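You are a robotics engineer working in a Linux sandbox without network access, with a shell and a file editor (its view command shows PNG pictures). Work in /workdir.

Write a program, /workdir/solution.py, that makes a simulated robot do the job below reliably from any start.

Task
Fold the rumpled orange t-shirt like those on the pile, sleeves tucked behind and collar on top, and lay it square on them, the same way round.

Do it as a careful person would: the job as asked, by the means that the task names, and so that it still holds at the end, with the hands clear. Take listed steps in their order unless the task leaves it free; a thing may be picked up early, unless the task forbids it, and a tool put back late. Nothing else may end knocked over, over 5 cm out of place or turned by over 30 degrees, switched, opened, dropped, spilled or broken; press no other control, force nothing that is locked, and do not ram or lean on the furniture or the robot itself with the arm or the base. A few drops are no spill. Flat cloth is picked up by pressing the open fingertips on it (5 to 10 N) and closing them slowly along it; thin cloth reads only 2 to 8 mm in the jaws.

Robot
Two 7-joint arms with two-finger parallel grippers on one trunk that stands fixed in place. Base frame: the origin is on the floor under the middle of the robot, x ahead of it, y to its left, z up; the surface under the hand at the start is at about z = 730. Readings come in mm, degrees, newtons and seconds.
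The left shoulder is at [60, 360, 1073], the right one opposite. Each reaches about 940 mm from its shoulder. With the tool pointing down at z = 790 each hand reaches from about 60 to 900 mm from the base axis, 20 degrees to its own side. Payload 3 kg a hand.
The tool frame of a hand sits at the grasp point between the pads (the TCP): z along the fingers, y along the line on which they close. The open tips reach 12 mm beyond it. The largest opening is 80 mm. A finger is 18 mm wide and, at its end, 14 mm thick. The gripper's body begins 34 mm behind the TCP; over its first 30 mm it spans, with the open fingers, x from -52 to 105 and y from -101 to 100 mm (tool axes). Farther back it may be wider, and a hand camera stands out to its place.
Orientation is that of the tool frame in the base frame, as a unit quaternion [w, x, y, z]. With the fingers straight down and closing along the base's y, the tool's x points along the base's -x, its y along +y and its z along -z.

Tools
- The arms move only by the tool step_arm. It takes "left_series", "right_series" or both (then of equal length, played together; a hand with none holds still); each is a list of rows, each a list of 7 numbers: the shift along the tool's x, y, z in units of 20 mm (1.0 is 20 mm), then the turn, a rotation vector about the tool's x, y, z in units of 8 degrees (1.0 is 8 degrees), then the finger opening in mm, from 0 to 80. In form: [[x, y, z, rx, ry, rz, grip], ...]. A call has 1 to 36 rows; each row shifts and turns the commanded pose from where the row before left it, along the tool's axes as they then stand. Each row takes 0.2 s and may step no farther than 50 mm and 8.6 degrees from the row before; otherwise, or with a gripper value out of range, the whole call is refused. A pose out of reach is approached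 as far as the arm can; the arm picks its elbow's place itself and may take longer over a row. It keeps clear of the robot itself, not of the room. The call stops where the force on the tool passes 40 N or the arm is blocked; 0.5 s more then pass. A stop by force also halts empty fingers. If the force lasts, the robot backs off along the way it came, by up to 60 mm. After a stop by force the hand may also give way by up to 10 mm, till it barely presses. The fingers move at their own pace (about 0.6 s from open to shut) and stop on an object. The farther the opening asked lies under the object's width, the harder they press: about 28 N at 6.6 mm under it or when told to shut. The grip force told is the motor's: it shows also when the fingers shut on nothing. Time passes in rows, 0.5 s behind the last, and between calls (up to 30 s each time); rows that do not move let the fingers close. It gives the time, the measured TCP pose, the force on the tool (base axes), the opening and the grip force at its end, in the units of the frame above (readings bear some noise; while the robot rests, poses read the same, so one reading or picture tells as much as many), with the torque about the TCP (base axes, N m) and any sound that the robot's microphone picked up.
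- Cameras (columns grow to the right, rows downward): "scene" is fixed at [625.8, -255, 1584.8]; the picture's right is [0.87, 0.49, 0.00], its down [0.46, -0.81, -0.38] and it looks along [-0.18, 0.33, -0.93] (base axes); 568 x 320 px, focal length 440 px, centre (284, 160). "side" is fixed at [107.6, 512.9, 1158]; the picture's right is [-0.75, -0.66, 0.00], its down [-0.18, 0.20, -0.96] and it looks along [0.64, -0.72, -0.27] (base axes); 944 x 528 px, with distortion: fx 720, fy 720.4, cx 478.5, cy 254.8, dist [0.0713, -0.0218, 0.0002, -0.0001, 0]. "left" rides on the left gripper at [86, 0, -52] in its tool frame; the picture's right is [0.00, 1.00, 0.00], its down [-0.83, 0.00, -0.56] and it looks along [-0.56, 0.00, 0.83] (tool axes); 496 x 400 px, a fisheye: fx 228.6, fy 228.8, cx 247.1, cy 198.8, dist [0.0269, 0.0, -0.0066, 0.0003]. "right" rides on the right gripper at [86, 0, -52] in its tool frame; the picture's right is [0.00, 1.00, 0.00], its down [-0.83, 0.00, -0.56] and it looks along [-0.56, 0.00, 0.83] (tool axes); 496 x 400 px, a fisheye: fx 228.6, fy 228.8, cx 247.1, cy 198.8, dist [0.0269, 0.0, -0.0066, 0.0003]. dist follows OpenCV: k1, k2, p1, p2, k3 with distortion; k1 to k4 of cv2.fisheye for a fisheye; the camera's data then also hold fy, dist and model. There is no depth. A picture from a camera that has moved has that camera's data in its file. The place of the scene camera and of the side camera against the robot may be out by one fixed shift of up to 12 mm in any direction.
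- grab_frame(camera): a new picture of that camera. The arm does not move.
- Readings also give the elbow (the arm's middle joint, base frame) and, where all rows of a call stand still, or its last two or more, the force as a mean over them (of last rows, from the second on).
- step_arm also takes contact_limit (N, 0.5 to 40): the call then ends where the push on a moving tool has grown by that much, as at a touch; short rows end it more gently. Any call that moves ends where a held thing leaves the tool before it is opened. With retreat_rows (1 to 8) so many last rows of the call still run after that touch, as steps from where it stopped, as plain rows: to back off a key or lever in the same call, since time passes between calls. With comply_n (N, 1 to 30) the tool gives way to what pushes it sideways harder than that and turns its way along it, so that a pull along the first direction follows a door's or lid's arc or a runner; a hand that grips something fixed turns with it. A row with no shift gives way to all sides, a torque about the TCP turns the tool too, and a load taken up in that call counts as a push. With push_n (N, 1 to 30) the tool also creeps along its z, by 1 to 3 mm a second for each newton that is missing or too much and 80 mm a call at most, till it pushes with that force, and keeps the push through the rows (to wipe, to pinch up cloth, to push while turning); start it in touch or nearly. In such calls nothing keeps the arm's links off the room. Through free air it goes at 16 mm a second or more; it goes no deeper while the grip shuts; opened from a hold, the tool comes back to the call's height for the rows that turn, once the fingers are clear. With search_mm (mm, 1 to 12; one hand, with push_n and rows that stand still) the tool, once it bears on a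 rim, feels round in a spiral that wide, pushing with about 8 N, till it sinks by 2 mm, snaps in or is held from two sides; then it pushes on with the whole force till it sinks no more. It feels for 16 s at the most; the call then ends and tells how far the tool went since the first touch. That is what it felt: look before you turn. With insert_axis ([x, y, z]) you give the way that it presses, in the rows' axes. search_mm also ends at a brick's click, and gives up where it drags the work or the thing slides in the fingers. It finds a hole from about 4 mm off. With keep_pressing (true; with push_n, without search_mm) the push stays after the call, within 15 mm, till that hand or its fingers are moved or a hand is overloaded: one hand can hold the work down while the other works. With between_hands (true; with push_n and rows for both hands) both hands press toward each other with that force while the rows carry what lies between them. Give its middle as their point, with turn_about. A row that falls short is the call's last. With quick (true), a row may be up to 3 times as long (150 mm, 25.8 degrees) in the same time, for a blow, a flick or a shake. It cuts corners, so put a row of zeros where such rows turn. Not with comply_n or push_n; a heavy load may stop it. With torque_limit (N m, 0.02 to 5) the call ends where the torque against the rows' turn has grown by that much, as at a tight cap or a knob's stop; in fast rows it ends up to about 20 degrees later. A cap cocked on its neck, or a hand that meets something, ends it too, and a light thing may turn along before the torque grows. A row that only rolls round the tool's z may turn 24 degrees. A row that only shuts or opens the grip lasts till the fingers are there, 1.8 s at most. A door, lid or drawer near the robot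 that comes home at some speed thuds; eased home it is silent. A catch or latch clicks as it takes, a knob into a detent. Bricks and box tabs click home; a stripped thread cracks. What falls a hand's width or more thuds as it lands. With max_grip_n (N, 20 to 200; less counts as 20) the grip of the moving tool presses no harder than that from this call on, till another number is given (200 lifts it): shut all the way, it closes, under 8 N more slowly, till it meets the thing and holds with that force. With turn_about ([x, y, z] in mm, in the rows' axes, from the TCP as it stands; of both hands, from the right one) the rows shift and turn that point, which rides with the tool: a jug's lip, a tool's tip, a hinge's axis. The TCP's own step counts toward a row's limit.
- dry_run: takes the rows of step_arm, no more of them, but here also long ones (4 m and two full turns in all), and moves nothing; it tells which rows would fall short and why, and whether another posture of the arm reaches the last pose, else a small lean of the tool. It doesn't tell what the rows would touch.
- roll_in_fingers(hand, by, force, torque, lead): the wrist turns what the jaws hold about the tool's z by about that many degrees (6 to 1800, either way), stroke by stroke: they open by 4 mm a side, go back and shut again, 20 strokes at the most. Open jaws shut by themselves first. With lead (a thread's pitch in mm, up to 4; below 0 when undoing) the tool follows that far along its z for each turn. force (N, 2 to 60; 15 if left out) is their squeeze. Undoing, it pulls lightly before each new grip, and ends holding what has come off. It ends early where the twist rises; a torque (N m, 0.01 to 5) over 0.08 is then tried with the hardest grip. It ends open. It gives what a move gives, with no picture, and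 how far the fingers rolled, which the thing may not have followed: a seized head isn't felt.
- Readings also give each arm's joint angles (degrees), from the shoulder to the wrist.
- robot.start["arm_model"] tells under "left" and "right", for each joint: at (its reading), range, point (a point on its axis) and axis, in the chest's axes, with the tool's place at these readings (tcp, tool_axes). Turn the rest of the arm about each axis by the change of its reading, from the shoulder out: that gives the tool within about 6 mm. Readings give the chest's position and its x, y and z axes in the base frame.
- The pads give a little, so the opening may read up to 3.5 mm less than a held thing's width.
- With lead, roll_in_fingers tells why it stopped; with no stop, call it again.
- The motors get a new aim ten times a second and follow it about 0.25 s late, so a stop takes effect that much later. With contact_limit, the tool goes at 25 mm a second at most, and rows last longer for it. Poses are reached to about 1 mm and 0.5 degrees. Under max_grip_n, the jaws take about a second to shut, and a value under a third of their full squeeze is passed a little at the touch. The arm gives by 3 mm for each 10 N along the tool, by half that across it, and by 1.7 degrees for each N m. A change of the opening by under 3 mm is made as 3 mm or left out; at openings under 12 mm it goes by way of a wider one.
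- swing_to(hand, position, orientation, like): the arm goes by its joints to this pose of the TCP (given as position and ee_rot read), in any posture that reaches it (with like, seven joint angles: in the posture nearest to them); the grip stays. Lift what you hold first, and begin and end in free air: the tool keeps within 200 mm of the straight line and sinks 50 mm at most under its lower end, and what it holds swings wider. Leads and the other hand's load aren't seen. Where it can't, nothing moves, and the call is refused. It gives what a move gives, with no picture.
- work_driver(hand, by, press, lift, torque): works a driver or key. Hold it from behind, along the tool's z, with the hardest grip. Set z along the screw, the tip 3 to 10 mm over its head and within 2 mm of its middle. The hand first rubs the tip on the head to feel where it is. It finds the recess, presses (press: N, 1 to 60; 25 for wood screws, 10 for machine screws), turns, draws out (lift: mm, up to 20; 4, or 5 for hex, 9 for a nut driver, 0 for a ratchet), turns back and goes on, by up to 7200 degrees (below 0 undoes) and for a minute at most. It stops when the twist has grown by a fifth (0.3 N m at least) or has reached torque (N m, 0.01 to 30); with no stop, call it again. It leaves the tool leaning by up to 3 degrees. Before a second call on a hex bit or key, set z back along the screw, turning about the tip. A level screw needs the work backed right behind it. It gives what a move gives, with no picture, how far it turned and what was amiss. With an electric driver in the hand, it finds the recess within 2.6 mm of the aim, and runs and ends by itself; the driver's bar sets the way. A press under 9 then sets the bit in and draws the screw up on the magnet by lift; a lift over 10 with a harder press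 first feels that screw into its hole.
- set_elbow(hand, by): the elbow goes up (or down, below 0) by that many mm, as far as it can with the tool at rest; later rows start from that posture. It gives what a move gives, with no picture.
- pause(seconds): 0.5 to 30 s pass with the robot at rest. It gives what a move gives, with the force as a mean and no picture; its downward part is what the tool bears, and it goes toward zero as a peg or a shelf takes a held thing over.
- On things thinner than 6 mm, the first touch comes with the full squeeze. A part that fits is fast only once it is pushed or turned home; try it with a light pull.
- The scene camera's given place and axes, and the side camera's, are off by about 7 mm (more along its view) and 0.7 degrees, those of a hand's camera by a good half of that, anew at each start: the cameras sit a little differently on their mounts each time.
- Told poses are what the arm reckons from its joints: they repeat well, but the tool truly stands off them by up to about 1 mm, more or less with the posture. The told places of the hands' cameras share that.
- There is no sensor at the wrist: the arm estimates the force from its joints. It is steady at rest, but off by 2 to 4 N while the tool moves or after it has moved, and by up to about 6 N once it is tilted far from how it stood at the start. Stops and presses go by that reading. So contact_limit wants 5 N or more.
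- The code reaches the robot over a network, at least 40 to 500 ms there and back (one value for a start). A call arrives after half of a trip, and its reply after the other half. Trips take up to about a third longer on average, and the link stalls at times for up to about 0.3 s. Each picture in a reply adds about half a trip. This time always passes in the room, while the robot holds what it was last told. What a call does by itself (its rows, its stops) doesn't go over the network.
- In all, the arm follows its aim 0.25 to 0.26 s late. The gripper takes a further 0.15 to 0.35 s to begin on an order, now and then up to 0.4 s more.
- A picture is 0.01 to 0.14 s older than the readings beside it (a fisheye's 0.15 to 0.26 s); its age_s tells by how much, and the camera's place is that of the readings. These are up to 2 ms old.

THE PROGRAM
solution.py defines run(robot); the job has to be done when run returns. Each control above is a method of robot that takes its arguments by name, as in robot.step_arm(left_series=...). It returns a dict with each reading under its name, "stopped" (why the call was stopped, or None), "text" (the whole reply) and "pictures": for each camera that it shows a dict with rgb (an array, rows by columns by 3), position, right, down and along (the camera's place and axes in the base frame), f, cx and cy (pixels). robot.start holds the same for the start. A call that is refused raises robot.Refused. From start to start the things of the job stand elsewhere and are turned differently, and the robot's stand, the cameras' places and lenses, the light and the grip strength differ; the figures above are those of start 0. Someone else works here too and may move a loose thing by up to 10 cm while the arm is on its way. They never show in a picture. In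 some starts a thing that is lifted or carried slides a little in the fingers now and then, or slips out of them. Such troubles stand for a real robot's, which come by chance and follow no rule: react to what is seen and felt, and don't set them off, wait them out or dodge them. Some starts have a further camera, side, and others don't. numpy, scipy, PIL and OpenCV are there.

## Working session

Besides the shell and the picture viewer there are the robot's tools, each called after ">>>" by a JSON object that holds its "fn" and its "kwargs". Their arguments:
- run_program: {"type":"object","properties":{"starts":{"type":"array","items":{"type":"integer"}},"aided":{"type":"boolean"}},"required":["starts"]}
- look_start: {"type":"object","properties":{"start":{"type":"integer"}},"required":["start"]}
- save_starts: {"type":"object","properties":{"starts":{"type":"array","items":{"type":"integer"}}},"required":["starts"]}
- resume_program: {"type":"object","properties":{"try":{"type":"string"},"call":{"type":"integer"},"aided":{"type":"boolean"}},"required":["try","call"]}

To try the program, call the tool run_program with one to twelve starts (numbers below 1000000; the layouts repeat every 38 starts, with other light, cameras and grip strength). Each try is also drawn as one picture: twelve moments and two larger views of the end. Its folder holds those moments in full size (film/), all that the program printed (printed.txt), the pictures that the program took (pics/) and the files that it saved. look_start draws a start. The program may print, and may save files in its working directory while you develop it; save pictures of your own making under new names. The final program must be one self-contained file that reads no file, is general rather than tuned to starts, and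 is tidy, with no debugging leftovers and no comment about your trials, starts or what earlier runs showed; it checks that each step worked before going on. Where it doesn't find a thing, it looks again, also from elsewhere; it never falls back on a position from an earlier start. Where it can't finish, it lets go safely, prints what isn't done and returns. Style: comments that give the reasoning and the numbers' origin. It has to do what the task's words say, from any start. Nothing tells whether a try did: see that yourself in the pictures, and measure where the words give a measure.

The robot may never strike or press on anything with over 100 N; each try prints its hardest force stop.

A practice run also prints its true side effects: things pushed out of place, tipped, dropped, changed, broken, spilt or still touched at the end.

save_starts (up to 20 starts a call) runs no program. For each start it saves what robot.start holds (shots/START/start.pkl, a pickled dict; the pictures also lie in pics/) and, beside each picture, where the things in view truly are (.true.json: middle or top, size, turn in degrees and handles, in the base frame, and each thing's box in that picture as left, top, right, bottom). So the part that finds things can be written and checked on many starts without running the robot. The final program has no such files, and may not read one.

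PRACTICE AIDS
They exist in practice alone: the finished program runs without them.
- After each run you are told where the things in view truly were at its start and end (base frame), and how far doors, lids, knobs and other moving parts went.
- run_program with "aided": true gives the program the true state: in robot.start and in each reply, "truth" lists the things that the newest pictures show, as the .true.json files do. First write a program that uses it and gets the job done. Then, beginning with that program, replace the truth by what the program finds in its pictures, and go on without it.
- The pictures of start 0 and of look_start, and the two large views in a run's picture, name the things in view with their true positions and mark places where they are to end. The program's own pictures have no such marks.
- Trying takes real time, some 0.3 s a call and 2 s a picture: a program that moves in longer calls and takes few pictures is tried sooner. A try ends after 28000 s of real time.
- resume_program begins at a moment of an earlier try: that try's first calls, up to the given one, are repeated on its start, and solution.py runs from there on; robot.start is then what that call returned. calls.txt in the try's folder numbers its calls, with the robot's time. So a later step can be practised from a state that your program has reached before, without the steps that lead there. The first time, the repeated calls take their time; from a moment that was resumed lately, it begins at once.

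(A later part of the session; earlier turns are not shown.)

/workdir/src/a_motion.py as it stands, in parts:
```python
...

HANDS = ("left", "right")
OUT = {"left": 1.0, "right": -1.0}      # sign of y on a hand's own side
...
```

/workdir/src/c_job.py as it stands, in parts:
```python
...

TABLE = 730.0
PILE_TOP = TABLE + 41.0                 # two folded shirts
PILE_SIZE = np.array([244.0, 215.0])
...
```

```bash
cd /workdir && cat src/b_vision.py src/b2_shape.py src/z_dev.py dev/x_rehearse.py dev/build.sh dev/sheet.py; python3 dev/layouts.py 2>/dev/null | head -60
```

```text
# ---------------------------------------------------------------- seeing

CELL = 2.0                              # mm a pixel in the plan view, about what the cameras resolve
PLAN_X = np.arange(100.0, 1260.0, CELL)     # rows of the plan view
PLAN_Y = np.arange(-1000.0, 900.0, CELL)    # its columns


def project(camera, points):
    """Pixels of base-frame points in a hand's fisheye, and whether each is in free view."""
    ray = points - camera["position"]
    x, y, z = ray @ camera["right"], ray @ camera["down"], ray @ camera["along"]
    r = np.hypot(x, y) + 1e-9
    angle = np.arctan2(r, z)
    bent = angle * np.polyval([*camera["dist"][::-1], 1.0], angle ** 2)
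    u = camera["cx"] + camera["f"] * bent * x / r
    v = camera["cy"] + camera["fy"] * bent * y / r
    height, width = camera["rgb"].shape[:2]
    inside = (angle < 1.02) & (u > 2) & (u < width - 3) & (v > 2) & (v < height - 3)
    # The fingertips begin 13 degrees below the camera's axis, the gripper's body at 36;
    # open fingers leave a window of 14 degrees to each side between them.
    below, aside = np.arctan2(y, z), np.arctan2(abs(x), z)
    free = (below < np.radians(13)) | ((below < np.radians(35)) & (aside < np.radians(14)))
    return u, v, inside & free


def balanced(rgb):
    """Colours as shares of the grey table's, which takes out exposure and colour cast."""
    pixels = rgb.reshape(-1, 3)[::7].astype(np.float32) + 1
    grey = pixels[(np.ptp(pixels, axis=1) < 0.3 * pixels.max(1)) & (pixels.mean(1) > 60)]
    if len(grey) < 100:
        grey = pixels
    bright = grey.mean(1)
    table = np.median(grey[bright >= np.median(bright)], 0)
    return (rgb.astype(np.float32) + 3) / (table + 3)


class Plan:
    """The pictures of one moment, laid on a level plane at the given height."""

    def __init__(self, cameras, height, screen=None):
        """screen: the corners of a box, behind which nothing counts as seen."""
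        self.cameras = cameras
        grid = np.stack(np.broadcast_arrays(PLAN_X[:, None], PLAN_Y[None], height), -1).astype(np.float32)
        total, weight = 0.0, 0.0
        for camera in cameras:
            u, v, free = project(camera, grid)
            if screen is not None:
                eye = np.asarray(camera["position"])
                shade = eye[:2] + (screen - eye)[:, :2] * ((height - eye[2]) / (screen[:, 2:] - eye[2]))
                free &= ~filled(cv2.convexHull(shade.astype(np.float32))[:, 0])
            colour = cv2.remap(balanced(camera["rgb"]), u.astype(np.float32), v.astype(np.float32), cv2.INTER_LINEAR)
            # Steep views count most: raised cloth is displaced least in them.
            ray = grid - camera["position"]
            share = free * (ray[..., 2] ** 2 / np.sum(ray ** 2, -1)) ** 6
            total, weight = total + colour * share[..., None], weight + share
        self.seen = weight > 1e-7
        self.colour = np.where(self.seen[..., None], total / np.maximum(weight, 1e-7)[..., None], 1.0).astype(np.float32)
        smooth = cv2.GaussianBlur(self.colour, (0, 0), 0.8)
        self.light = smooth.mean(2)
        self.red = np.log(smooth[..., 0] / smooth[..., 1])
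        self.yellow = np.log(smooth[..., 1] / smooth[..., 2])
        # Against the table, red and yellow read 0.5 and 0.55 on the cloth, 0.22 and 0.35 on
        # wicker, and 0.07 and 0.3 on the print's cream ground.
        self.orange = (self.red > 0.31) & (self.yellow > 0.12)
        self.cream = opened((self.red < 0.14) & (self.red > -0.03) & (self.yellow > 0.17) & (self.light > 0.6), 3)

    def garments(self):
        """Filled masks of all orange things."""
        cloth = self.orange | (self.cream & grown(opened(self.orange, 5), 12))
        cloth = opened(cv2.morphologyEx(cloth.astype(np.uint8), cv2.MORPH_CLOSE, disc(2)), 2)
        found = []
        for contour in cv2.findContours(cloth.astype(np.uint8), cv2.RETR_EXTERNAL, cv2.CHAIN_APPROX_NONE)[0]:
            mask = cv2.drawContours(np.zeros(cloth.shape, np.uint8), [contour], -1, 1, -1) > 0
            if area(mask & self.orange) > 2500:
                found.append(mask)
        return found

    def prints(self):
        """Middle and heading (toward the collar) of each whole print: an oval of about 112 x 143 mm,
        lying across the chest, with a green dot on the collar's side."""
        ground = cv2.morphologyEx(self.cream.astype(np.uint8), cv2.MORPH_CLOSE, disc(8))
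        found = []
        for contour in cv2.findContours(ground, cv2.RETR_EXTERNAL, cv2.CHAIN_APPROX_NONE)[0]:
            if cv2.contourArea(contour) * CELL ** 2 < 5000:
                continue
            oval = cv2.fillConvexPoly(np.zeros_like(ground), cv2.convexHull(contour), 1) > 0
            green = points_of(oval & (self.red < -0.15) & (self.yellow > 0.05))
            if 8500 < area(oval) < 17000 and len(green) > 10:
                points = points_of(oval)
                middle = points.mean(0)
                by_dot = heading(green.mean(0) - middle)
                by_oval = wrap(heading(np.linalg.eigh(np.cov(points.T))[1][:, 0]), by_dot, 180)
                # A slanting view shears the two headings opposite ways, so their mean holds.
                found.append((middle, (by_dot + by_oval) / 2 + 1.3))
        return found


def disc(radius):
    n = 2 * int(round(radius / CELL)) + 1
    return cv2.getStructuringElement(cv2.MORPH_ELLIPSE, (n, n))


def opened(mask, radius):
    return cv2.morphologyEx(mask.astype(np.uint8), cv2.MORPH_OPEN, disc(radius)) > 0


def grown(mask, radius):
    return cv2.distanceTransform((~mask).astype(np.uint8), cv2.DIST_L2, 5) * CELL <= radius


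def area(mask):
    return float(np.count_nonzero(mask)) * CELL ** 2


def points_of(mask):
    return np.stack([PLAN_X[rows], PLAN_Y[columns]], 1)


def outline(mask):
    contours = cv2.findContours(mask.astype(np.uint8), cv2.RETR_EXTERNAL, cv2.CHAIN_APPROX_NONE)[0]
    pixels = max(contours, key=len)[:, 0]
    return np.stack([PLAN_X[pixels[:, 1]], PLAN_Y[pixels[:, 0]]], 1)


def filled(polygon):
    pixels = (np.asarray(polygon)[:, ::-1] - [PLAN_Y[0], PLAN_X[0]]) / CELL
    mask = np.zeros((len(PLAN_X), len(PLAN_Y)), np.uint8)
    return cv2.fillPoly(mask, [np.round(pixels * 8).astype(np.int32)], 1, shift=3) > 0


def tip_direction(mask, tip, radius=45.0):
    """The way that a tip of the outline points."""
    points = points_of(mask)
    return unit(tip - points[np.linalg.norm(points - tip, axis=1) < radius].mean(0))


# ---------------------------------------------------------------- the shirt's cut

# Measured on the shirt lying flat, in mm: (down from the collar, out from the middle line).
LENGTH, HALF_WIDTH = 488.0, 184.0
NECK, SHOULDER_SEAM, SLEEVE_TIP = (2.0, 57.0), (50.0, 150.0), (134.0, 267.0)
CUFF_END, ARMPIT = (217.0, 204.0), (204.0, 176.0)
HALF_CUT = np.array([(16.0, 0.0), (13.0, 35.0), NECK, (12.0, 68.0), SHOULDER_SEAM, (88.0, 215.0), SLEEVE_TIP,
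                     CUFF_END, ARMPIT, (LENGTH, HALF_WIDTH), (LENGTH, 0.0)])
CUT = np.vstack([HALF_CUT, HALF_CUT[-2:0:-1] * [1, -1]])


def resampled(polygon, step=5.0):
    """Evenly spaced points of a closed outline, with their outward normals."""
    x, y = np.asarray(polygon, float).T
    if np.sum(x * np.roll(y, -1) - y * np.roll(x, -1)) < 0:
        x, y = x[::-1], y[::-1]
    x, y = np.append(x, x[0]), np.append(y, y[0])
    run = np.concatenate([[0], np.cumsum(np.hypot(np.diff(x), np.diff(y)))])
    at = np.arange(0, run[-1], step)
    points = np.stack([np.interp(at, run, x), np.interp(at, run, y)], 1)
    along = np.roll(points, -2, 0) - np.roll(points, 2, 0)
    along /= np.linalg.norm(along, axis=1, keepdims=True) + 1e-9
    return points, along[:, ::-1] * [1, -1]


def turned(degrees):
    c, s = way(degrees)
    return np.array([[c, -s], [s, c]])


class Lie:
    """Where the cut lies best in an outline, of which only a part has to match."""

    def __init__(self, mask, cut=CUT, weights=None):
        self.mask = mask
        self.rim, self.normals = resampled(outline(mask))
        self.cut, self.cut_normals = resampled(cut)
        # Straight sides and hem match any fold line, so the shaped upper edge counts for more.
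        self.weights = np.where(self.cut[:, 0] < CUFF_END[0] + 2, 1.0, 0.35)
        self.tree = cKDTree(self.rim)
        found = [self._refined(*guess) for guess in self._voted()]
        self.score, self.angle, self.origin, self.matched = max(found, key=lambda f: f[0])

    def _voted(self):
        """Each pair of points with like normals votes for the shift that joins them."""
        peaks = []
        for angle in range(0, 360, 4):
            rotation = turned(angle)
            i, j = np.nonzero(self.cut_normals @ rotation.T @ self.normals.T > np.cos(np.radians(12)))
            shifts = self.rim[j] - self.cut[i] @ rotation.T
            cells = np.floor((shifts - shifts.min(0)) / 6).astype(int)
            votes = np.zeros(cells.max(0) + 1, np.float32)
            np.add.at(votes, tuple(cells.T), self.weights[i])
            votes = cv2.GaussianBlur(votes, (0, 0), 1.0)
            best = np.unravel_index(np.argmax(votes), votes.shape)
            peaks.append((votes[best], angle, shifts.min(0) + (np.array(best) + 0.5) * 6))
        return [p[1:] for p in sorted(peaks, key=lambda p: -p[0])[:14]]

    def _refined(self, angle, origin):
        for spread in (14, 12, 10, 8, 7, 6, 6, 6):
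            arms, normals = self.cut @ turned(angle).T, self.cut_normals @ turned(angle).T
            distance, j = self.tree.query(arms + origin)
            matched = np.exp(-(distance / spread) ** 2 / 2) * (np.sum(normals * self.normals[j], 1) > 0.85)
            share = (matched * self.weights)[:, None]
            rows = np.column_stack([normals, (arms[:, 0] * normals[:, 1] - arms[:, 1] * normals[:, 0]) / 200])
            error = np.sum((self.rim[j] - arms - origin) * normals, 1)
            step = np.linalg.solve(rows.T @ (rows * share) + 0.5 * np.eye(3), (rows * share).T @ error)
            origin, angle = origin + step[:2], angle + np.degrees(step[2] / 200)
        # Folds only take cloth inward, so what lies outside the cut speaks against a match.
        spilled = area(self.mask & ~grown(filled(self.cut @ turned(angle).T + origin), 12))
        return 5.0 * np.sum(share) - spilled / 150, wrap(angle), origin, matched

    def place(self, down, out):
        return self.origin + turned(self.angle) @ [down, out]

    def local(self, points):
        return (np.asarray(points) - self.origin) @ turned(self.angle)

# DEV
import time as _time, pickle as _pickle, os as _os, traceback as _tb
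_STARTS={'[592.8, 198.4, 1058.6]': 0, '[514.4, 235.2, 1042.1]': 1, '[429.2, 320.9, 1070.9]': 2, '[593.8, 146.2, 1058.7]': 3, '[605.8, 155.3, 1085.8]': 4, '[603.1, 122.6, 1071.9]': 5, '[407.8, -46.7, 1083.3]': 6, '[640.3, 276.7, 1090.0]': 7, '[603.7, 276.4, 1009.8]': 8, '[515.4, 243.8, 1014.1]': 9, '[536.8, 280.1, 995.9]': 10, '[529.8, 281.0, 1090.2]': 11, '[408.7, 37.9, 1090.3]': 12, '[482.7, 48.1, 1039.8]': 13, '[657.0, 116.0, 1085.8]': 14, '[587.3, 182.0, 1079.2]': 15, '[520.4, 96.4, 1094.5]': 16, '[580.0, 249.8, 1060.4]': 17, '[407.6, 47.4, 1056.2]': 18, '[648.6, 177.1, 1030.0]': 19, '[652.1, 178.7, 1081.7]': 20, '[520.4, 294.4, 1069.3]': 21, '[491.5, 219.6, 1036.4]': 22, '[545.7, 90.3, 1001.1]': 23, '[577.3, 173.0, 1096.2]': 24, '[547.9, 265.8, 1085.6]': 25, '[544.4, 225.6, 1058.1]': 26, '[664.5, 197.8, 1021.5]': 27, '[489.9, 257.4, 1068.9]': 28, '[679.6, 126.8, 1073.0]': 29, '[630.8, 204.4, 997.8]': 30, '[561.2, 165.0, 1013.3]': 31, '[551.9, 116.9, 1090.2]': 32, '[607.6, 211.7, 1002.3]': 33, '[606.2, 228.7, 993.7]': 34, '[616.6, 222.6, 1092.1]': 35, '[656.9, 184.3, 1058.1]': 36, '[577.7, 278.0, 1048.0]': 37}
_S={'n':0,'shots':0,'robot':None}
_ORDER=[0,1,2,3,6,7,10,11,13,16,26,28]
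def V(n,every=1):
    k=_ORDER.index(_S['n']) if _S['n'] in _ORDER else _S['n']
    return k//every%n
def log(*a):
    with open('log.txt','a') as f: print(*a,file=f)
def _r(v): return np.round(np.array(v,float)).astype(int).tolist()
class _Log:
    def __init__(s,robot):
        s.r=robot; s.start=robot.start; s.Refused=robot.Refused; s.t0=_time.time(); s.n=0; s.last=None
    def __getattr__(s,name):
        def call(**k):
            rep=getattr(s.r,name)(**k); s.n+=1
            if name=='dry_run':
                log(f'#{s.n} dry',rep['text'][:300]); return rep
            if name=='grab_frame':
                tr=[t for t in rep.get('truth') or [] if t['name']=='orange t-shirt']
                txt=' '.join(f"{a}={np.array(t[a]).tolist()}".replace('.0','').replace(' ','') for t in tr for a in t if a not in('name','box','centre'))
                txt+=' '+' '.join(f"P{_r(t['centre'][:2])}{round(t['yaw']+90)}".replace(' ','') for t in rep.get('truth') or [] if 'folded' in t['name'])
                if txt!=s.last: log(f"#{s.n} pic {k['camera']}",txt)
                s.last=txt
                return rep
            n=len(k.get('left_series') or k.get('right_series') or [])
            extra=[l for l in rep['text'].split('\n') if 'reach' in l or 'sound' in l or 'heard' in l]
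            log(f"#{s.n} [{_time.time()-s.t0:.0f}s t={rep['t']}] {name[:4]} {n}",{a:b for a,b in k.items() if a in('hand','push_n','contact_limit')} or '',
              *[f"| {h[0]} {_r(rep[h+'_position'])} F{_r(rep[h+'_wrist_force'])} w{rep[h+'_grip_width']} q{_r(rep[h+'_joint angles'])}".replace(', ',',') for h in HANDS if h+'_series' in k or k.get('hand')==h],rep['stopped'] or '',*extra)
            return rep
        return call
def dbg(tag,plan,points=(),polys=(),masks=()):
    _S['shots']+=1
    im=np.clip(plan.colour*200,0,255).astype(np.uint8)[:,:,::-1].copy()
    px=lambda p:np.round((np.asarray(p,float)[...,:2][...,::-1]-[PLAN_Y[0],PLAN_X[0]])/CELL).astype(np.int32)
    for m in masks: cv2.drawContours(im,cv2.findContours(m.astype(np.uint8),cv2.RETR_LIST,cv2.CHAIN_APPROX_NONE)[0],-1,(255,0,255),1)
    for p in polys: cv2.polylines(im,[px(p)],True,(0,160,0),1)
    for p in points: cv2.circle(im,tuple(px(p).tolist()),3,(255,0,0),-1)
    cv2.imwrite(f"d{_S['shots']:02d}_{tag}.png",im[::-1,::-1])
    _pickle.dump(plan.cameras,open(f"d{_S['shots']:02d}_{tag}.pkl",'wb'))
def snap(tag):
    _S['shots']+=1; r=_S['robot']
    for cam in ('side','scene'):
        if cam in _S['cams'] and (cam=='side' or tag!='hang'):
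            cv2.imwrite(f"s{_S['shots']:02d}_{tag}_{cam}.jpg",r.grab_frame(camera=cam)['pictures'][cam]['rgb'][:,:,::-1])
_run=run
def run(robot):
    _S['n']=_STARTS.get(str(robot.start['left_position']),0); _S['robot']=_Log(robot); _S['cams']=list(robot.start['pictures']) or ['side','scene']
    log('start',_S['n'],_os.getcwd())
    try: _run(_S['robot'])
    except Exception as e:
        log(_tb.format_exc()); print('EXC',repr(e)[:100])

# rehearsal: real robot, scripted cloth
import inspect as _in
def _shirt_in(self,cams,height=0):
    class P: cream=np.zeros((len(PLAN_X),len(PLAN_Y)),bool)
    plan=P(); self.k+=1; k=self.k; T=lambda ang,o:CUT@turned(ang).T+o
    X=PLAN_X[:,None]; Y=PLAN_Y[None]
    if k==1: return plan,self.heap
    if k==2: l=self.arms.at('left')[:2]; return plan,filled([l,l+[100,-300],l+[0,-400],l+[-100,-300]])
    if k==3: return plan,filled(T(-136,[self.xn+228,self.yc+175]))&(X>self.xn-20)
    m=filled(T(-90,[self.xn+(125 if k<5 else 110),self.yc+244]))&(X>self.xn+6)
    if k==5: plan.cream=m
    if k>=7: m&=X<self.xn+216
    if k>=8:
        fr=[f for f in _in.stack() if f.function=='carry'][0].frame.f_locals['frame']
        m=filled(Frame(fr.place(122,0),fr.angle).box([244,210]))
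    return plan,m
_move=Arms.move
def _safe_move(self,steps,*a,**k):
    try: _move(self,steps,*a,**k)
    except Trouble as t:
        who=[f.function for f in _in.stack()[1:4]]
        if who[0]=='travel' and 'force' not in str(t): log('TRAVELSHORT',who); raise
        log('FAIL',who,t)
        if 'force' in str(t): _move(self,{h:[dict(z=self.aim[h][2]+100)] for h in steps})
def run(robot):
    global dbg,snap
    _S['n']=_STARTS.get(str(robot.start['left_position']),0); _S['robot']=_Log(robot); _S['cams']=[]
    dbg=lambda *a,**k:None; snap=dbg
    try:
        job=Job(_S['robot']); cams=job.survey(); arms=job.arms
        plan,heap=job.shirt_in(cams,8); job.heap=heap; job.k=0
        mid=points_of(heap).mean(0)
        job.pinch({'left':(mid,-90)},70,TABLE+20)
        arms.move({'left':[dict(z=TABLE+520),dict(x=max(job.near-120,150),y=850),dict(grip=80)]},wait=3)
        job.overview(500,0,470)
        Job.shirt_in=_shirt_in; Arms.move=_safe_move
        Job.squeeze=lambda s,h:True
        Arms.picture0=Arms.picture
        Arms.picture=lambda s,h:Arms.picture0(s,h) if _in.stack()[1].function=='over_pile' else None
        job.open_up(cams); lie=job.look('laid')
        for i in range(2): job.turn_over(lie); lie=job.look('turned')
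        job.return_pile(job.carry(job.half_fold(job.far_flap(lie))))
    except Exception as e:
        log(_tb.format_exc()); print('EXC',repr(e)[:100])
cd /workdir; cat src/a_motion.py src/b_vision.py src/b2_shape.py src/c_job.py src/z_dev.py > solution.py; python3 -m py_compile solution.py
"sheet.py RUN starts(comma|all) glob [cols] [half-size mm] [scale]: crops of the plan pictures round the shirt, one row a start"
import sys,glob,os,re,cv2,numpy as np,pickle
sys.path.insert(0,'/workdir/dev')
from zoom import *
run=sys.argv[1]; starts=sorted(int(d.split('start')[1]) for d in glob.glob(f'/workdir/runs/{run}_start*')) if sys.argv[2]=='all' else list(map(int,sys.argv[2].split(',')))
pat=re.compile(sys.argv[3]); cols=int(sys.argv[4]); half=float(sys.argv[5]) if len(sys.argv)>5 else 310; sc=float(sys.argv[6]) if len(sys.argv)>6 else 0.55
N=int(2*half*sc); ims=[]
for n in starts:
    d=f'/workdir/runs/{run}_start{n}/'
    fs=sorted((f for f in os.listdir(d) if re.match(r'[ds]\d\d_',f) and not f.endswith('png') and pat.search(f)),key=lambda f:f[1:3])
    for f in fs:
        if f.endswith('pkl'):
            cams=pickle.load(open(d+f,'rb')); z=785 if 'end' in f or 'pile' in f else 737
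            plan=Plan(cams,float(z)); g=plan.garments()
            if 'end' in f or 'pile' in f: m=max(g,key=lambda m:area(m&plan.cream))
            else: m=max(g,key=lambda m:points_of(m)[:,1].mean()+area(m)/1000)
            p=points_of(m); c=(p.min(0)+p.max(0))/2
            im=ortho(cams,c[0]-half,c[0]+half,c[1]-half,c[1]+half,z,sc,False)
        else:
            im=cv2.imread(d+f); h,w=im.shape[:2]; k=N/min(w,int(h*1.3)); im=cv2.resize(im,None,fx=k,fy=k,interpolation=cv2.INTER_AREA); x=max(0,(im.shape[1]-N)//2); im=im[:,x:x+N]
        o=np.zeros((N,N,3),np.uint8); o[:min(N,im.shape[0]),:min(N,im.shape[1])]=im[:N,:N]
        cv2.putText(o,f'{n} {f[:-4]}',(4,14),0,0.5,(0,130,0),2); ims.append(o)
while len(ims)%cols: ims.append(ims[0]*0)
cv2.imwrite('/workdir/view/a.jpg',np.vstack([np.hstack(ims[i:i+cols]) for i in range(0,len(ims),cols)]),[1,88])
orange t-shirt {'name': 'orange t-shirt', 'centre': [641.0, -54.0, 756.0], 'corners': [[758.0, -28.0, 733.0], [639.0, 95.0, 738.0], [515.0, -78.0, 735.0], [638.0, -188.0, 760.0]], 'top_z': 810.0, 'own_corners': [[585.0, -73.0, 736.0], [614.0, -28.0, 732.0], [649.0, -88.0, 731.0], [650.0, 91.0, 737.0]], 'lies_open': 0.2, 'neck': [684.0, -19.0, 732.0]}
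folded orange t-shirt761 {'name': 'folded orange t-shirt', 'centre': [686.0, -355.0, 761.0], 'size': [215.0, 244.0, 21.0], 'yaw': -89.0, 'tilt': 0, 'foot_top_z': [751.0, 771.0]}
folded orange t-shirt740 {'name': 'folded orange t-shirt', 'centre': [684.0, -363.0, 740.0], 'size': [215.0, 244.0, 21.0], 'yaw': -92.0, 'tilt': 0, 'foot_top_z': [728.0, 752.0]}
```

>>> {"fn": "run_program", "kwargs": {"starts": [0,1,2,3,6,7,10,11,13,16,26,28], "aided": true}}

```text
start 0: the program crashed; ended at 0 s after 0 calls; force stops 0; side effects: none; picture: runs/012_start0/film.png
truly, at the start (base frame, mm): orange t-shirt middle [641.0, -54.0, 756.0], its own corners (two of the hem, then the upper outer ends) [[585.0, -73.0, 736.0], [614.0, -28.0, 732.0], [649.0, -88.0, 731.0], [650.0, 91.0, 737.0]], the middle of its top edge [684.0, -19.0, 732.0], 20% lying open; folded orange t-shirt middle [686.0, -355.0, 761.0], turned -89.0 degrees; folded orange t-shirt middle [684.0, -363.0, 740.0], turned -92.0 degrees
truly, at the end (base frame, mm): orange t-shirt middle [641.0, -54.0, 756.0], its own corners (two of the hem, then the upper outer ends) [[585.0, -73.0, 736.0], [614.0, -28.0, 732.0], [649.0, -88.0, 731.0], [650.0, 91.0, 737.0]], the middle of its top edge [684.0, -19.0, 732.0], 20% lying open; folded orange t-shirt middle [686.0, -355.0, 761.0], turned -89.0 degrees; folded orange t-shirt middle [684.0, -363.0, 740.0], turned -92.0 degrees
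Traceback (most recent call last):
  File "solution.py", line 86, in <module>
    class Arms:
  File "solution.py", line 204, in Arms
    def travel(self, goals, clear=TABLE + 200.0, tidy=False):
                                  ^^^^^
NameError: name 'TABLE' is not defined

start 1: the program crashed; ended at 0 s after 0 calls; force stops 0; side effects: none; picture: runs/012_start1/film.png
truly, at the start (base frame, mm): orange t-shirt middle [646.0, -4.0, 756.0], its own corners (two of the hem, then the upper outer ends) [[600.0, -43.0, 736.0], [611.0, 10.0, 732.0], [665.0, -33.0, 731.0], [600.0, 134.0, 737.0]], the middle of its top edge [672.0, 44.0, 732.0], 20% lying open; folded orange t-shirt middle [703.0, -377.0, 761.0], turned -59.0 degrees; folded orange t-shirt middle [706.0, -384.0, 740.0], turned -62.0 degrees
truly, at the end (base frame, mm): orange t-shirt middle [646.0, -4.0, 756.0], its own corners (two of the hem, then the upper outer ends) [[600.0, -43.0, 736.0], [611.0, 10.0, 732.0], [665.0, -33.0, 731.0], [600.0, 134.0, 737.0]], the middle of its top edge [672.0, 44.0, 732.0], 20% lying open; folded orange t-shirt middle [703.0, -377.0, 761.0], turned -59.0 degrees; folded orange t-shirt middle [706.0, -384.0, 740.0], turned -62.0 degrees
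Traceback (most recent call last):
  File "solution.py", line 86, in <module>
    class Arms:
  File "solution.py", line 204, in Arms
    def travel(self, goals, clear=TABLE + 200.0, tidy=False):
                                  ^^^^^
NameError: name 'TABLE' is not defined

start 2: the program crashed; ended at 0 s after 0 calls; force stops 0; side effects: none; picture: runs/012_start2/film.png
truly, at the start (base frame, mm): orange t-shirt middle [684.0, 121.0, 756.0], its own corners (two of the hem, then the upper outer ends) [[643.0, 77.0, 736.0], [648.0, 130.0, 732.0], [706.0, 94.0, 731.0], [621.0, 253.0, 737.0]], the middle of its top edge [704.0, 172.0, 732.0], 20% lying open; folded orange t-shirt middle [668.0, -204.0, 761.0], turned -118.0 degrees; folded orange t-shirt middle [662.0, -206.0, 740.0], turned -121.0 degrees
truly, at the end (base frame, mm): orange t-shirt middle [684.0, 121.0, 756.0], its own corners (two of the hem, then the upper outer ends) [[643.0, 77.0, 736.0], [648.0, 130.0, 732.0], [706.0, 94.0, 731.0], [621.0, 253.0, 737.0]], the middle of its top edge [704.0, 172.0, 732.0], 20% lying open; folded orange t-shirt middle [668.0, -204.0, 761.0], turned -118.0 degrees; folded orange t-shirt middle [662.0, -206.0, 740.0], turned -121.0 degrees
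Traceback (most recent call last):
  File "solution.py", line 86, in <module>
    class Arms:
  File "solution.py", line 204, in Arms
    def travel(self, goals, clear=TABLE + 200.0, tidy=False):
                                  ^^^^^
NameError: name 'TABLE' is not defined

start 3: the program crashed; ended at 0 s after 0 calls; force stops 0; side effects: none; picture: runs/012_start3/film.png
truly, at the start (base frame, mm): orange t-shirt middle [551.0, -83.0, 756.0], its own corners (two of the hem, then the upper outer ends) [[493.0, -95.0, 736.0], [528.0, -54.0, 732.0], [554.0, -117.0, 731.0], [578.0, 61.0, 737.0]], the middle of its top edge [598.0, -53.0, 732.0], 20% lying open; folded orange t-shirt middle [583.0, -421.0, 761.0], turned -72.0 degrees; folded orange t-shirt middle [585.0, -422.0, 740.0], turned -74.0 degrees; wash basket middle [845.0, 360.0, 795.0], turned -90.0 degrees
truly, at the end (base frame, mm): orange t-shirt middle [551.0, -83.0, 756.0], its own corners (two of the hem, then the upper outer ends) [[493.0, -95.0, 736.0], [528.0, -54.0, 732.0], [554.0, -117.0, 731.0], [578.0, 61.0, 737.0]], the middle of its top edge [598.0, -53.0, 732.0], 20% lying open; folded orange t-shirt middle [583.0, -421.0, 761.0], turned -72.0 degrees; folded orange t-shirt middle [585.0, -422.0, 740.0], turned -74.0 degrees; wash basket middle [845.0, 360.0, 795.0], turned -90.0 degrees
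Traceback (most recent call last):
  File "solution.py", line 86, in <module>
    class Arms:
  File "solution.py", line 204, in Arms
    def travel(self, goals, clear=TABLE + 200.0, tidy=False):
                                  ^^^^^
NameError: name 'TABLE' is not defined

start 6: the program crashed; ended at 0 s after 0 calls; force stops 0; side effects: none; picture: runs/012_start6/film.png
truly, at the start (base frame, mm): orange t-shirt middle [441.0, -205.0, 756.0], its own corners (two of the hem, then the upper outer ends) [[393.0, -241.0, 736.0], [407.0, -189.0, 732.0], [458.0, -235.0, 731.0], [403.0, -63.0, 737.0]], the middle of its top edge [470.0, -158.0, 732.0], 21% lying open; folded orange t-shirt middle [484.0, -540.0, 761.0], turned -80.0 degrees; folded orange t-shirt middle [486.0, -541.0, 740.0], turned -83.0 degrees
truly, at the end (base frame, mm): orange t-shirt middle [441.0, -205.0, 756.0], its own corners (two of the hem, then the upper outer ends) [[393.0, -241.0, 736.0], [407.0, -189.0, 732.0], [458.0, -235.0, 731.0], [403.0, -63.0, 737.0]], the middle of its top edge [470.0, -158.0, 732.0], 21% lying open; folded orange t-shirt middle [484.0, -540.0, 761.0], turned -80.0 degrees; folded orange t-shirt middle [486.0, -541.0, 740.0], turned -83.0 degrees
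Traceback (most recent call last):
  File "solution.py", line 86, in <module>
    class Arms:
  File "solution.py", line 204, in Arms
    def travel(self, goals, clear=TABLE + 200.0, tidy=False):
                                  ^^^^^
NameError: name 'TABLE' is not defined

start 7: the program crashed; ended at 0 s after 0 calls; force stops 0; side effects: none; picture: runs/012_start7/film.png
truly, at the start (base frame, mm): orange t-shirt middle [606.0, -45.0, 756.0], its own corners (two of the hem, then the upper outer ends) [[546.0, -48.0, 736.0], [587.0, -13.0, 732.0], [603.0, -80.0, 731.0], [654.0, 93.0, 737.0]], the middle of its top edge [656.0, -23.0, 732.0], 20% lying open; folded orange t-shirt middle [614.0, -321.0, 761.0], turned -121.0 degrees; folded orange t-shirt middle [609.0, -323.0, 740.0], turned -123.0 degrees
truly, at the end (base frame, mm): orange t-shirt middle [606.0, -45.0, 756.0], its own corners (two of the hem, then the upper outer ends) [[546.0, -48.0, 736.0], [587.0, -13.0, 732.0], [603.0, -80.0, 731.0], [654.0, 93.0, 737.0]], the middle of its top edge [656.0, -23.0, 732.0], 20% lying open; folded orange t-shirt middle [614.0, -321.0, 761.0], turned -121.0 degrees; folded orange t-shirt middle [609.0, -323.0, 740.0], turned -123.0 degrees
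Traceback (most recent call last):
  File "solution.py", line 86, in <module>
    class Arms:
  File "solution.py", line 204, in Arms
    def travel(self, goals, clear=TABLE + 200.0, tidy=False):
                                  ^^^^^
NameError: name 'TABLE' is not defined

start 10: the program crashed; ended at 0 s after 0 calls; force stops 0; side effects: none; picture: runs/012_start10/film.png
truly, at the start (base frame, mm): orange t-shirt middle [430.0, 43.0, 756.0], its own corners (two of the hem, then the upper outer ends) [[376.0, 18.0, 736.0], [400.0, 66.0, 732.0], [441.0, 10.0, 731.0], [422.0, 189.0, 737.0]], the middle of its top edge [468.0, 83.0, 732.0], 21% lying open; folded orange t-shirt middle [381.0, -311.0, 761.0], turned -93.0 degrees; wash basket middle [745.0, 560.0, 795.0], turned -90.0 degrees; folded orange t-shirt middle [378.0, -322.0, 740.0], turned -96.0 degrees
truly, at the end (base frame, mm): orange t-shirt middle [430.0, 43.0, 756.0], its own corners (two of the hem, then the upper outer ends) [[376.0, 18.0, 736.0], [400.0, 66.0, 732.0], [441.0, 10.0, 731.0], [422.0, 189.0, 737.0]], the middle of its top edge [468.0, 83.0, 732.0], 21% lying open; folded orange t-shirt middle [381.0, -311.0, 761.0], turned -93.0 degrees; wash basket middle [745.0, 560.0, 795.0], turned -90.0 degrees; folded orange t-shirt middle [378.0, -322.0, 740.0], turned -96.0 degrees
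Traceback (most recent call last):
  File "solution.py", line 86, in <module>
    class Arms:
  File "solution.py", line 204, in Arms
    def travel(self, goals, clear=TABLE + 200.0, tidy=False):
                                  ^^^^^
NameError: name 'TABLE' is not defined

start 11: the program crashed; ended at 0 s after 0 calls; force stops 0; side effects: none; picture: runs/012_start11/film.png
truly, at the start (base frame, mm): orange t-shirt middle [741.0, 81.0, 756.0], its own corners (two of the hem, then the upper outer ends) [[696.0, 42.0, 736.0], [706.0, 94.0, 732.0], [761.0, 52.0, 731.0], [693.0, 219.0, 737.0]], the middle of its top edge [767.0, 130.0, 732.0], 20% lying open; folded orange t-shirt middle [801.0, -301.0, 761.0], turned -118.0 degrees; folded orange t-shirt middle [795.0, -303.0, 740.0], turned -121.0 degrees
truly, at the end (base frame, mm): orange t-shirt middle [741.0, 81.0, 756.0], its own corners (two of the hem, then the upper outer ends) [[696.0, 42.0, 736.0], [706.0, 94.0, 732.0], [761.0, 52.0, 731.0], [693.0, 219.0, 737.0]], the middle of its top edge [767.0, 130.0, 732.0], 20% lying open; folded orange t-shirt middle [801.0, -301.0, 761.0], turned -118.0 degrees; folded orange t-shirt middle [795.0, -303.0, 740.0], turned -121.0 degrees
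Traceback (most recent call last):
  File "solution.py", line 86, in <module>
    class Arms:
  File "solution.py", line 204, in Arms
    def travel(self, goals, clear=TABLE + 200.0, tidy=False):
                                  ^^^^^
NameError: name 'TABLE' is not defined

start 13: the program crashed; ended at 0 s after 0 calls; force stops 0; side effects: none; picture: runs/012_start13/film.png
truly, at the start (base frame, mm): orange t-shirt middle [615.0, -205.0, 756.0], its own corners (two of the hem, then the upper outer ends) [[558.0, -219.0, 736.0], [591.0, -177.0, 732.0], [620.0, -239.0, 731.0], [635.0, -60.0, 737.0]], the middle of its top edge [661.0, -173.0, 732.0], 20% lying open; folded orange t-shirt middle [650.0, -586.0, 761.0], turned -74.0 degrees; folded orange t-shirt middle [652.0, -588.0, 740.0], turned -77.0 degrees
truly, at the end (base frame, mm): orange t-shirt middle [615.0, -205.0, 756.0], its own corners (two of the hem, then the upper outer ends) [[558.0, -219.0, 736.0], [591.0, -177.0, 732.0], [620.0, -239.0, 731.0], [635.0, -60.0, 737.0]], the middle of its top edge [661.0, -173.0, 732.0], 20% lying open; folded orange t-shirt middle [650.0, -586.0, 761.0], turned -74.0 degrees; folded orange t-shirt middle [652.0, -588.0, 740.0], turned -77.0 degrees
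Traceback (most recent call last):
  File "solution.py", line 86, in <module>
    class Arms:
  File "solution.py", line 204, in Arms
    def travel(self, goals, clear=TABLE + 200.0, tidy=False):
                                  ^^^^^
NameError: name 'TABLE' is not defined

start 16: the program crashed; ended at 0 s after 0 calls; force stops 0; side effects: none; picture: runs/012_start16/film.png
truly, at the start (base frame, mm): orange t-shirt middle [721.0, -154.0, 756.0], its own corners (two of the hem, then the upper outer ends) [[661.0, -153.0, 736.0], [704.0, -121.0, 732.0], [716.0, -189.0, 731.0], [779.0, -20.0, 737.0]], the middle of its top edge [773.0, -136.0, 732.0], 20% lying open; folded orange t-shirt middle [568.0, -424.0, 761.0], turned -89.0 degrees; folded orange t-shirt middle [566.0, -433.0, 740.0], turned -92.0 degrees
truly, at the end (base frame, mm): orange t-shirt middle [721.0, -154.0, 756.0], its own corners (two of the hem, then the upper outer ends) [[661.0, -153.0, 736.0], [704.0, -121.0, 732.0], [716.0, -189.0, 731.0], [779.0, -20.0, 737.0]], the middle of its top edge [773.0, -136.0, 732.0], 20% lying open; folded orange t-shirt middle [568.0, -424.0, 761.0], turned -89.0 degrees; folded orange t-shirt middle [566.0, -433.0, 740.0], turned -92.0 degrees
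Traceback (most recent call last):
  File "solution.py", line 86, in <module>
    class Arms:
  File "solution.py", line 204, in Arms
    def travel(self, goals, clear=TABLE + 200.0, tidy=False):
                                  ^^^^^
NameError: name 'TABLE' is not defined

start 26: the program crashed; ended at 0 s after 0 calls; force stops 0; side effects: none; picture: runs/012_start26/film.png
truly, at the start (base frame, mm): orange t-shirt middle [557.0, 51.0, 756.0], its own corners (two of the hem, then the upper outer ends) [[499.0, 35.0, 736.0], [531.0, 79.0, 732.0], [562.0, 17.0, 731.0], [573.0, 197.0, 737.0]], the middle of its top edge [601.0, 85.0, 732.0], 20% lying open; folded orange t-shirt middle [479.0, -245.0, 761.0], turned -80.0 degrees; folded orange t-shirt middle [481.0, -246.0, 740.0], turned -83.0 degrees
truly, at the end (base frame, mm): orange t-shirt middle [557.0, 51.0, 756.0], its own corners (two of the hem, then the upper outer ends) [[499.0, 35.0, 736.0], [531.0, 79.0, 732.0], [562.0, 17.0, 731.0], [573.0, 197.0, 737.0]], the middle of its top edge [601.0, 85.0, 732.0], 20% lying open; folded orange t-shirt middle [479.0, -245.0, 761.0], turned -80.0 degrees; folded orange t-shirt middle [481.0, -246.0, 740.0], turned -83.0 degrees
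Traceback (most recent call last):
  File "solution.py", line 86, in <module>
    class Arms:
  File "solution.py", line 204, in Arms
    def travel(self, goals, clear=TABLE + 200.0, tidy=False):
                                  ^^^^^
NameError: name 'TABLE' is not defined

start 28: the program crashed; ended at 0 s after 0 calls; force stops 0; side effects: none; picture: runs/012_start28/film.png
truly, at the start (base frame, mm): orange t-shirt middle [441.0, 58.0, 756.0], its own corners (two of the hem, then the upper outer ends) [[381.0, 55.0, 736.0], [422.0, 90.0, 732.0], [438.0, 23.0, 731.0], [490.0, 195.0, 737.0]], the middle of its top edge [491.0, 80.0, 732.0], 20% lying open; folded orange t-shirt middle [391.0, -209.0, 761.0], turned -102.0 degrees; folded orange t-shirt middle [388.0, -221.0, 740.0], turned -105.0 degrees
truly, at the end (base frame, mm): orange t-shirt middle [441.0, 58.0, 756.0], its own corners (two of the hem, then the upper outer ends) [[381.0, 55.0, 736.0], [422.0, 90.0, 732.0], [438.0, 23.0, 731.0], [490.0, 195.0, 737.0]], the middle of its top edge [491.0, 80.0, 732.0], 20% lying open; folded orange t-shirt middle [391.0, -209.0, 761.0], turned -102.0 degrees; folded orange t-shirt middle [388.0, -221.0, 740.0], turned -105.0 degrees
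Traceback (most recent call last):
  File "solution.py", line 86, in <module>
    class Arms:
  File "solution.py", line 204, in Arms
    def travel(self, goals, clear=TABLE + 200.0, tidy=False):
                                  ^^^^^
NameError: name 'TABLE' is not defined
```

```bash
cd /workdir && python3 - <<'E'
a=open('src/a_motion.py').read(); c=open('src/c_job.py').read()
c=c.replace("TABLE = 730.0\n","",1)
a=a.replace("HANDS = (","TABLE = 730.0\nHANDS = (",1)
open('src/a_motion.py','w').write(a); open('src/c_job.py','w').write(c)
E
cat > dev/build.sh <<'E'
cd /workdir; cat src/a_motion.py src/b_vision.py src/b2_shape.py src/c_job.py src/z_dev.py $1 > solution.py; python3 -c "import runpy; runpy.run_path('solution.py'); print('ok')"; python3 -m pyflakes solution.py 2>/dev/null | head
E
sh dev/build.sh dev/x_rehearse.py
```

```text
ok
```

>>> {"fn": "run_program", "kwargs": {"starts": [0,6], "aided": true}}

```text
start 0: the program ran to its end; ended at 326 s after 118 calls; force stops 2, the hardest at 40 N; side effects: shirt on the floor; shirt pile was pushed out of place; picture: runs/013_start0/film.png
truly, at the start (base frame, mm): orange t-shirt middle [641.0, -54.0, 756.0], its own corners (two of the hem, then the upper outer ends) [[585.0, -73.0, 736.0], [614.0, -28.0, 732.0], [649.0, -88.0, 731.0], [650.0, 91.0, 737.0]], the middle of its top edge [684.0, -19.0, 732.0], 20% lying open; folded orange t-shirt middle [686.0, -355.0, 761.0], turned -89.0 degrees; folded orange t-shirt middle [684.0, -363.0, 740.0], turned -92.0 degrees
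truly, at the end (base frame, mm): orange t-shirt middle [140.0, 897.0, 15.0], its own corners (two of the hem, then the upper outer ends) [[42.0, 1000.0, 2.0], [36.0, 891.0, 2.0], [256.0, 780.0, 3.0], [177.0, 1118.0, 3.0]], the middle of its top edge [265.0, 888.0, 3.0], 44% lying open; folded orange t-shirt middle [577.0, -352.0, 761.0], turned -91.0 degrees; folded orange t-shirt middle [580.0, -351.0, 740.0], turned -91.0 degrees

start 6: the program ran to its end; ended at 22 s after 9 calls; force stops 0; side effects: none; picture: runs/013_start6/film.png
truly, at the start (base frame, mm): orange t-shirt middle [441.0, -205.0, 756.0], its own corners (two of the hem, then the upper outer ends) [[393.0, -241.0, 736.0], [407.0, -189.0, 732.0], [458.0, -235.0, 731.0], [403.0, -63.0, 737.0]], the middle of its top edge [470.0, -158.0, 732.0], 21% lying open; folded orange t-shirt middle [484.0, -540.0, 761.0], turned -80.0 degrees; folded orange t-shirt middle [486.0, -541.0, 740.0], turned -83.0 degrees
truly, at the end (base frame, mm): orange t-shirt middle [441.0, -205.0, 756.0], its own corners (two of the hem, then the upper outer ends) [[393.0, -241.0, 736.0], [407.0, -189.0, 732.0], [458.0, -235.0, 731.0], [403.0, -63.0, 737.0]], the middle of its top edge [470.0, -158.0, 732.0], 21% lying open; folded orange t-shirt middle [484.0, -540.0, 761.0], turned -80.0 degrees; folded orange t-shirt middle [486.0, -541.0, 740.0], turned -83.0 degrees
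EXC Trouble('a move fell short: out of reach')
```

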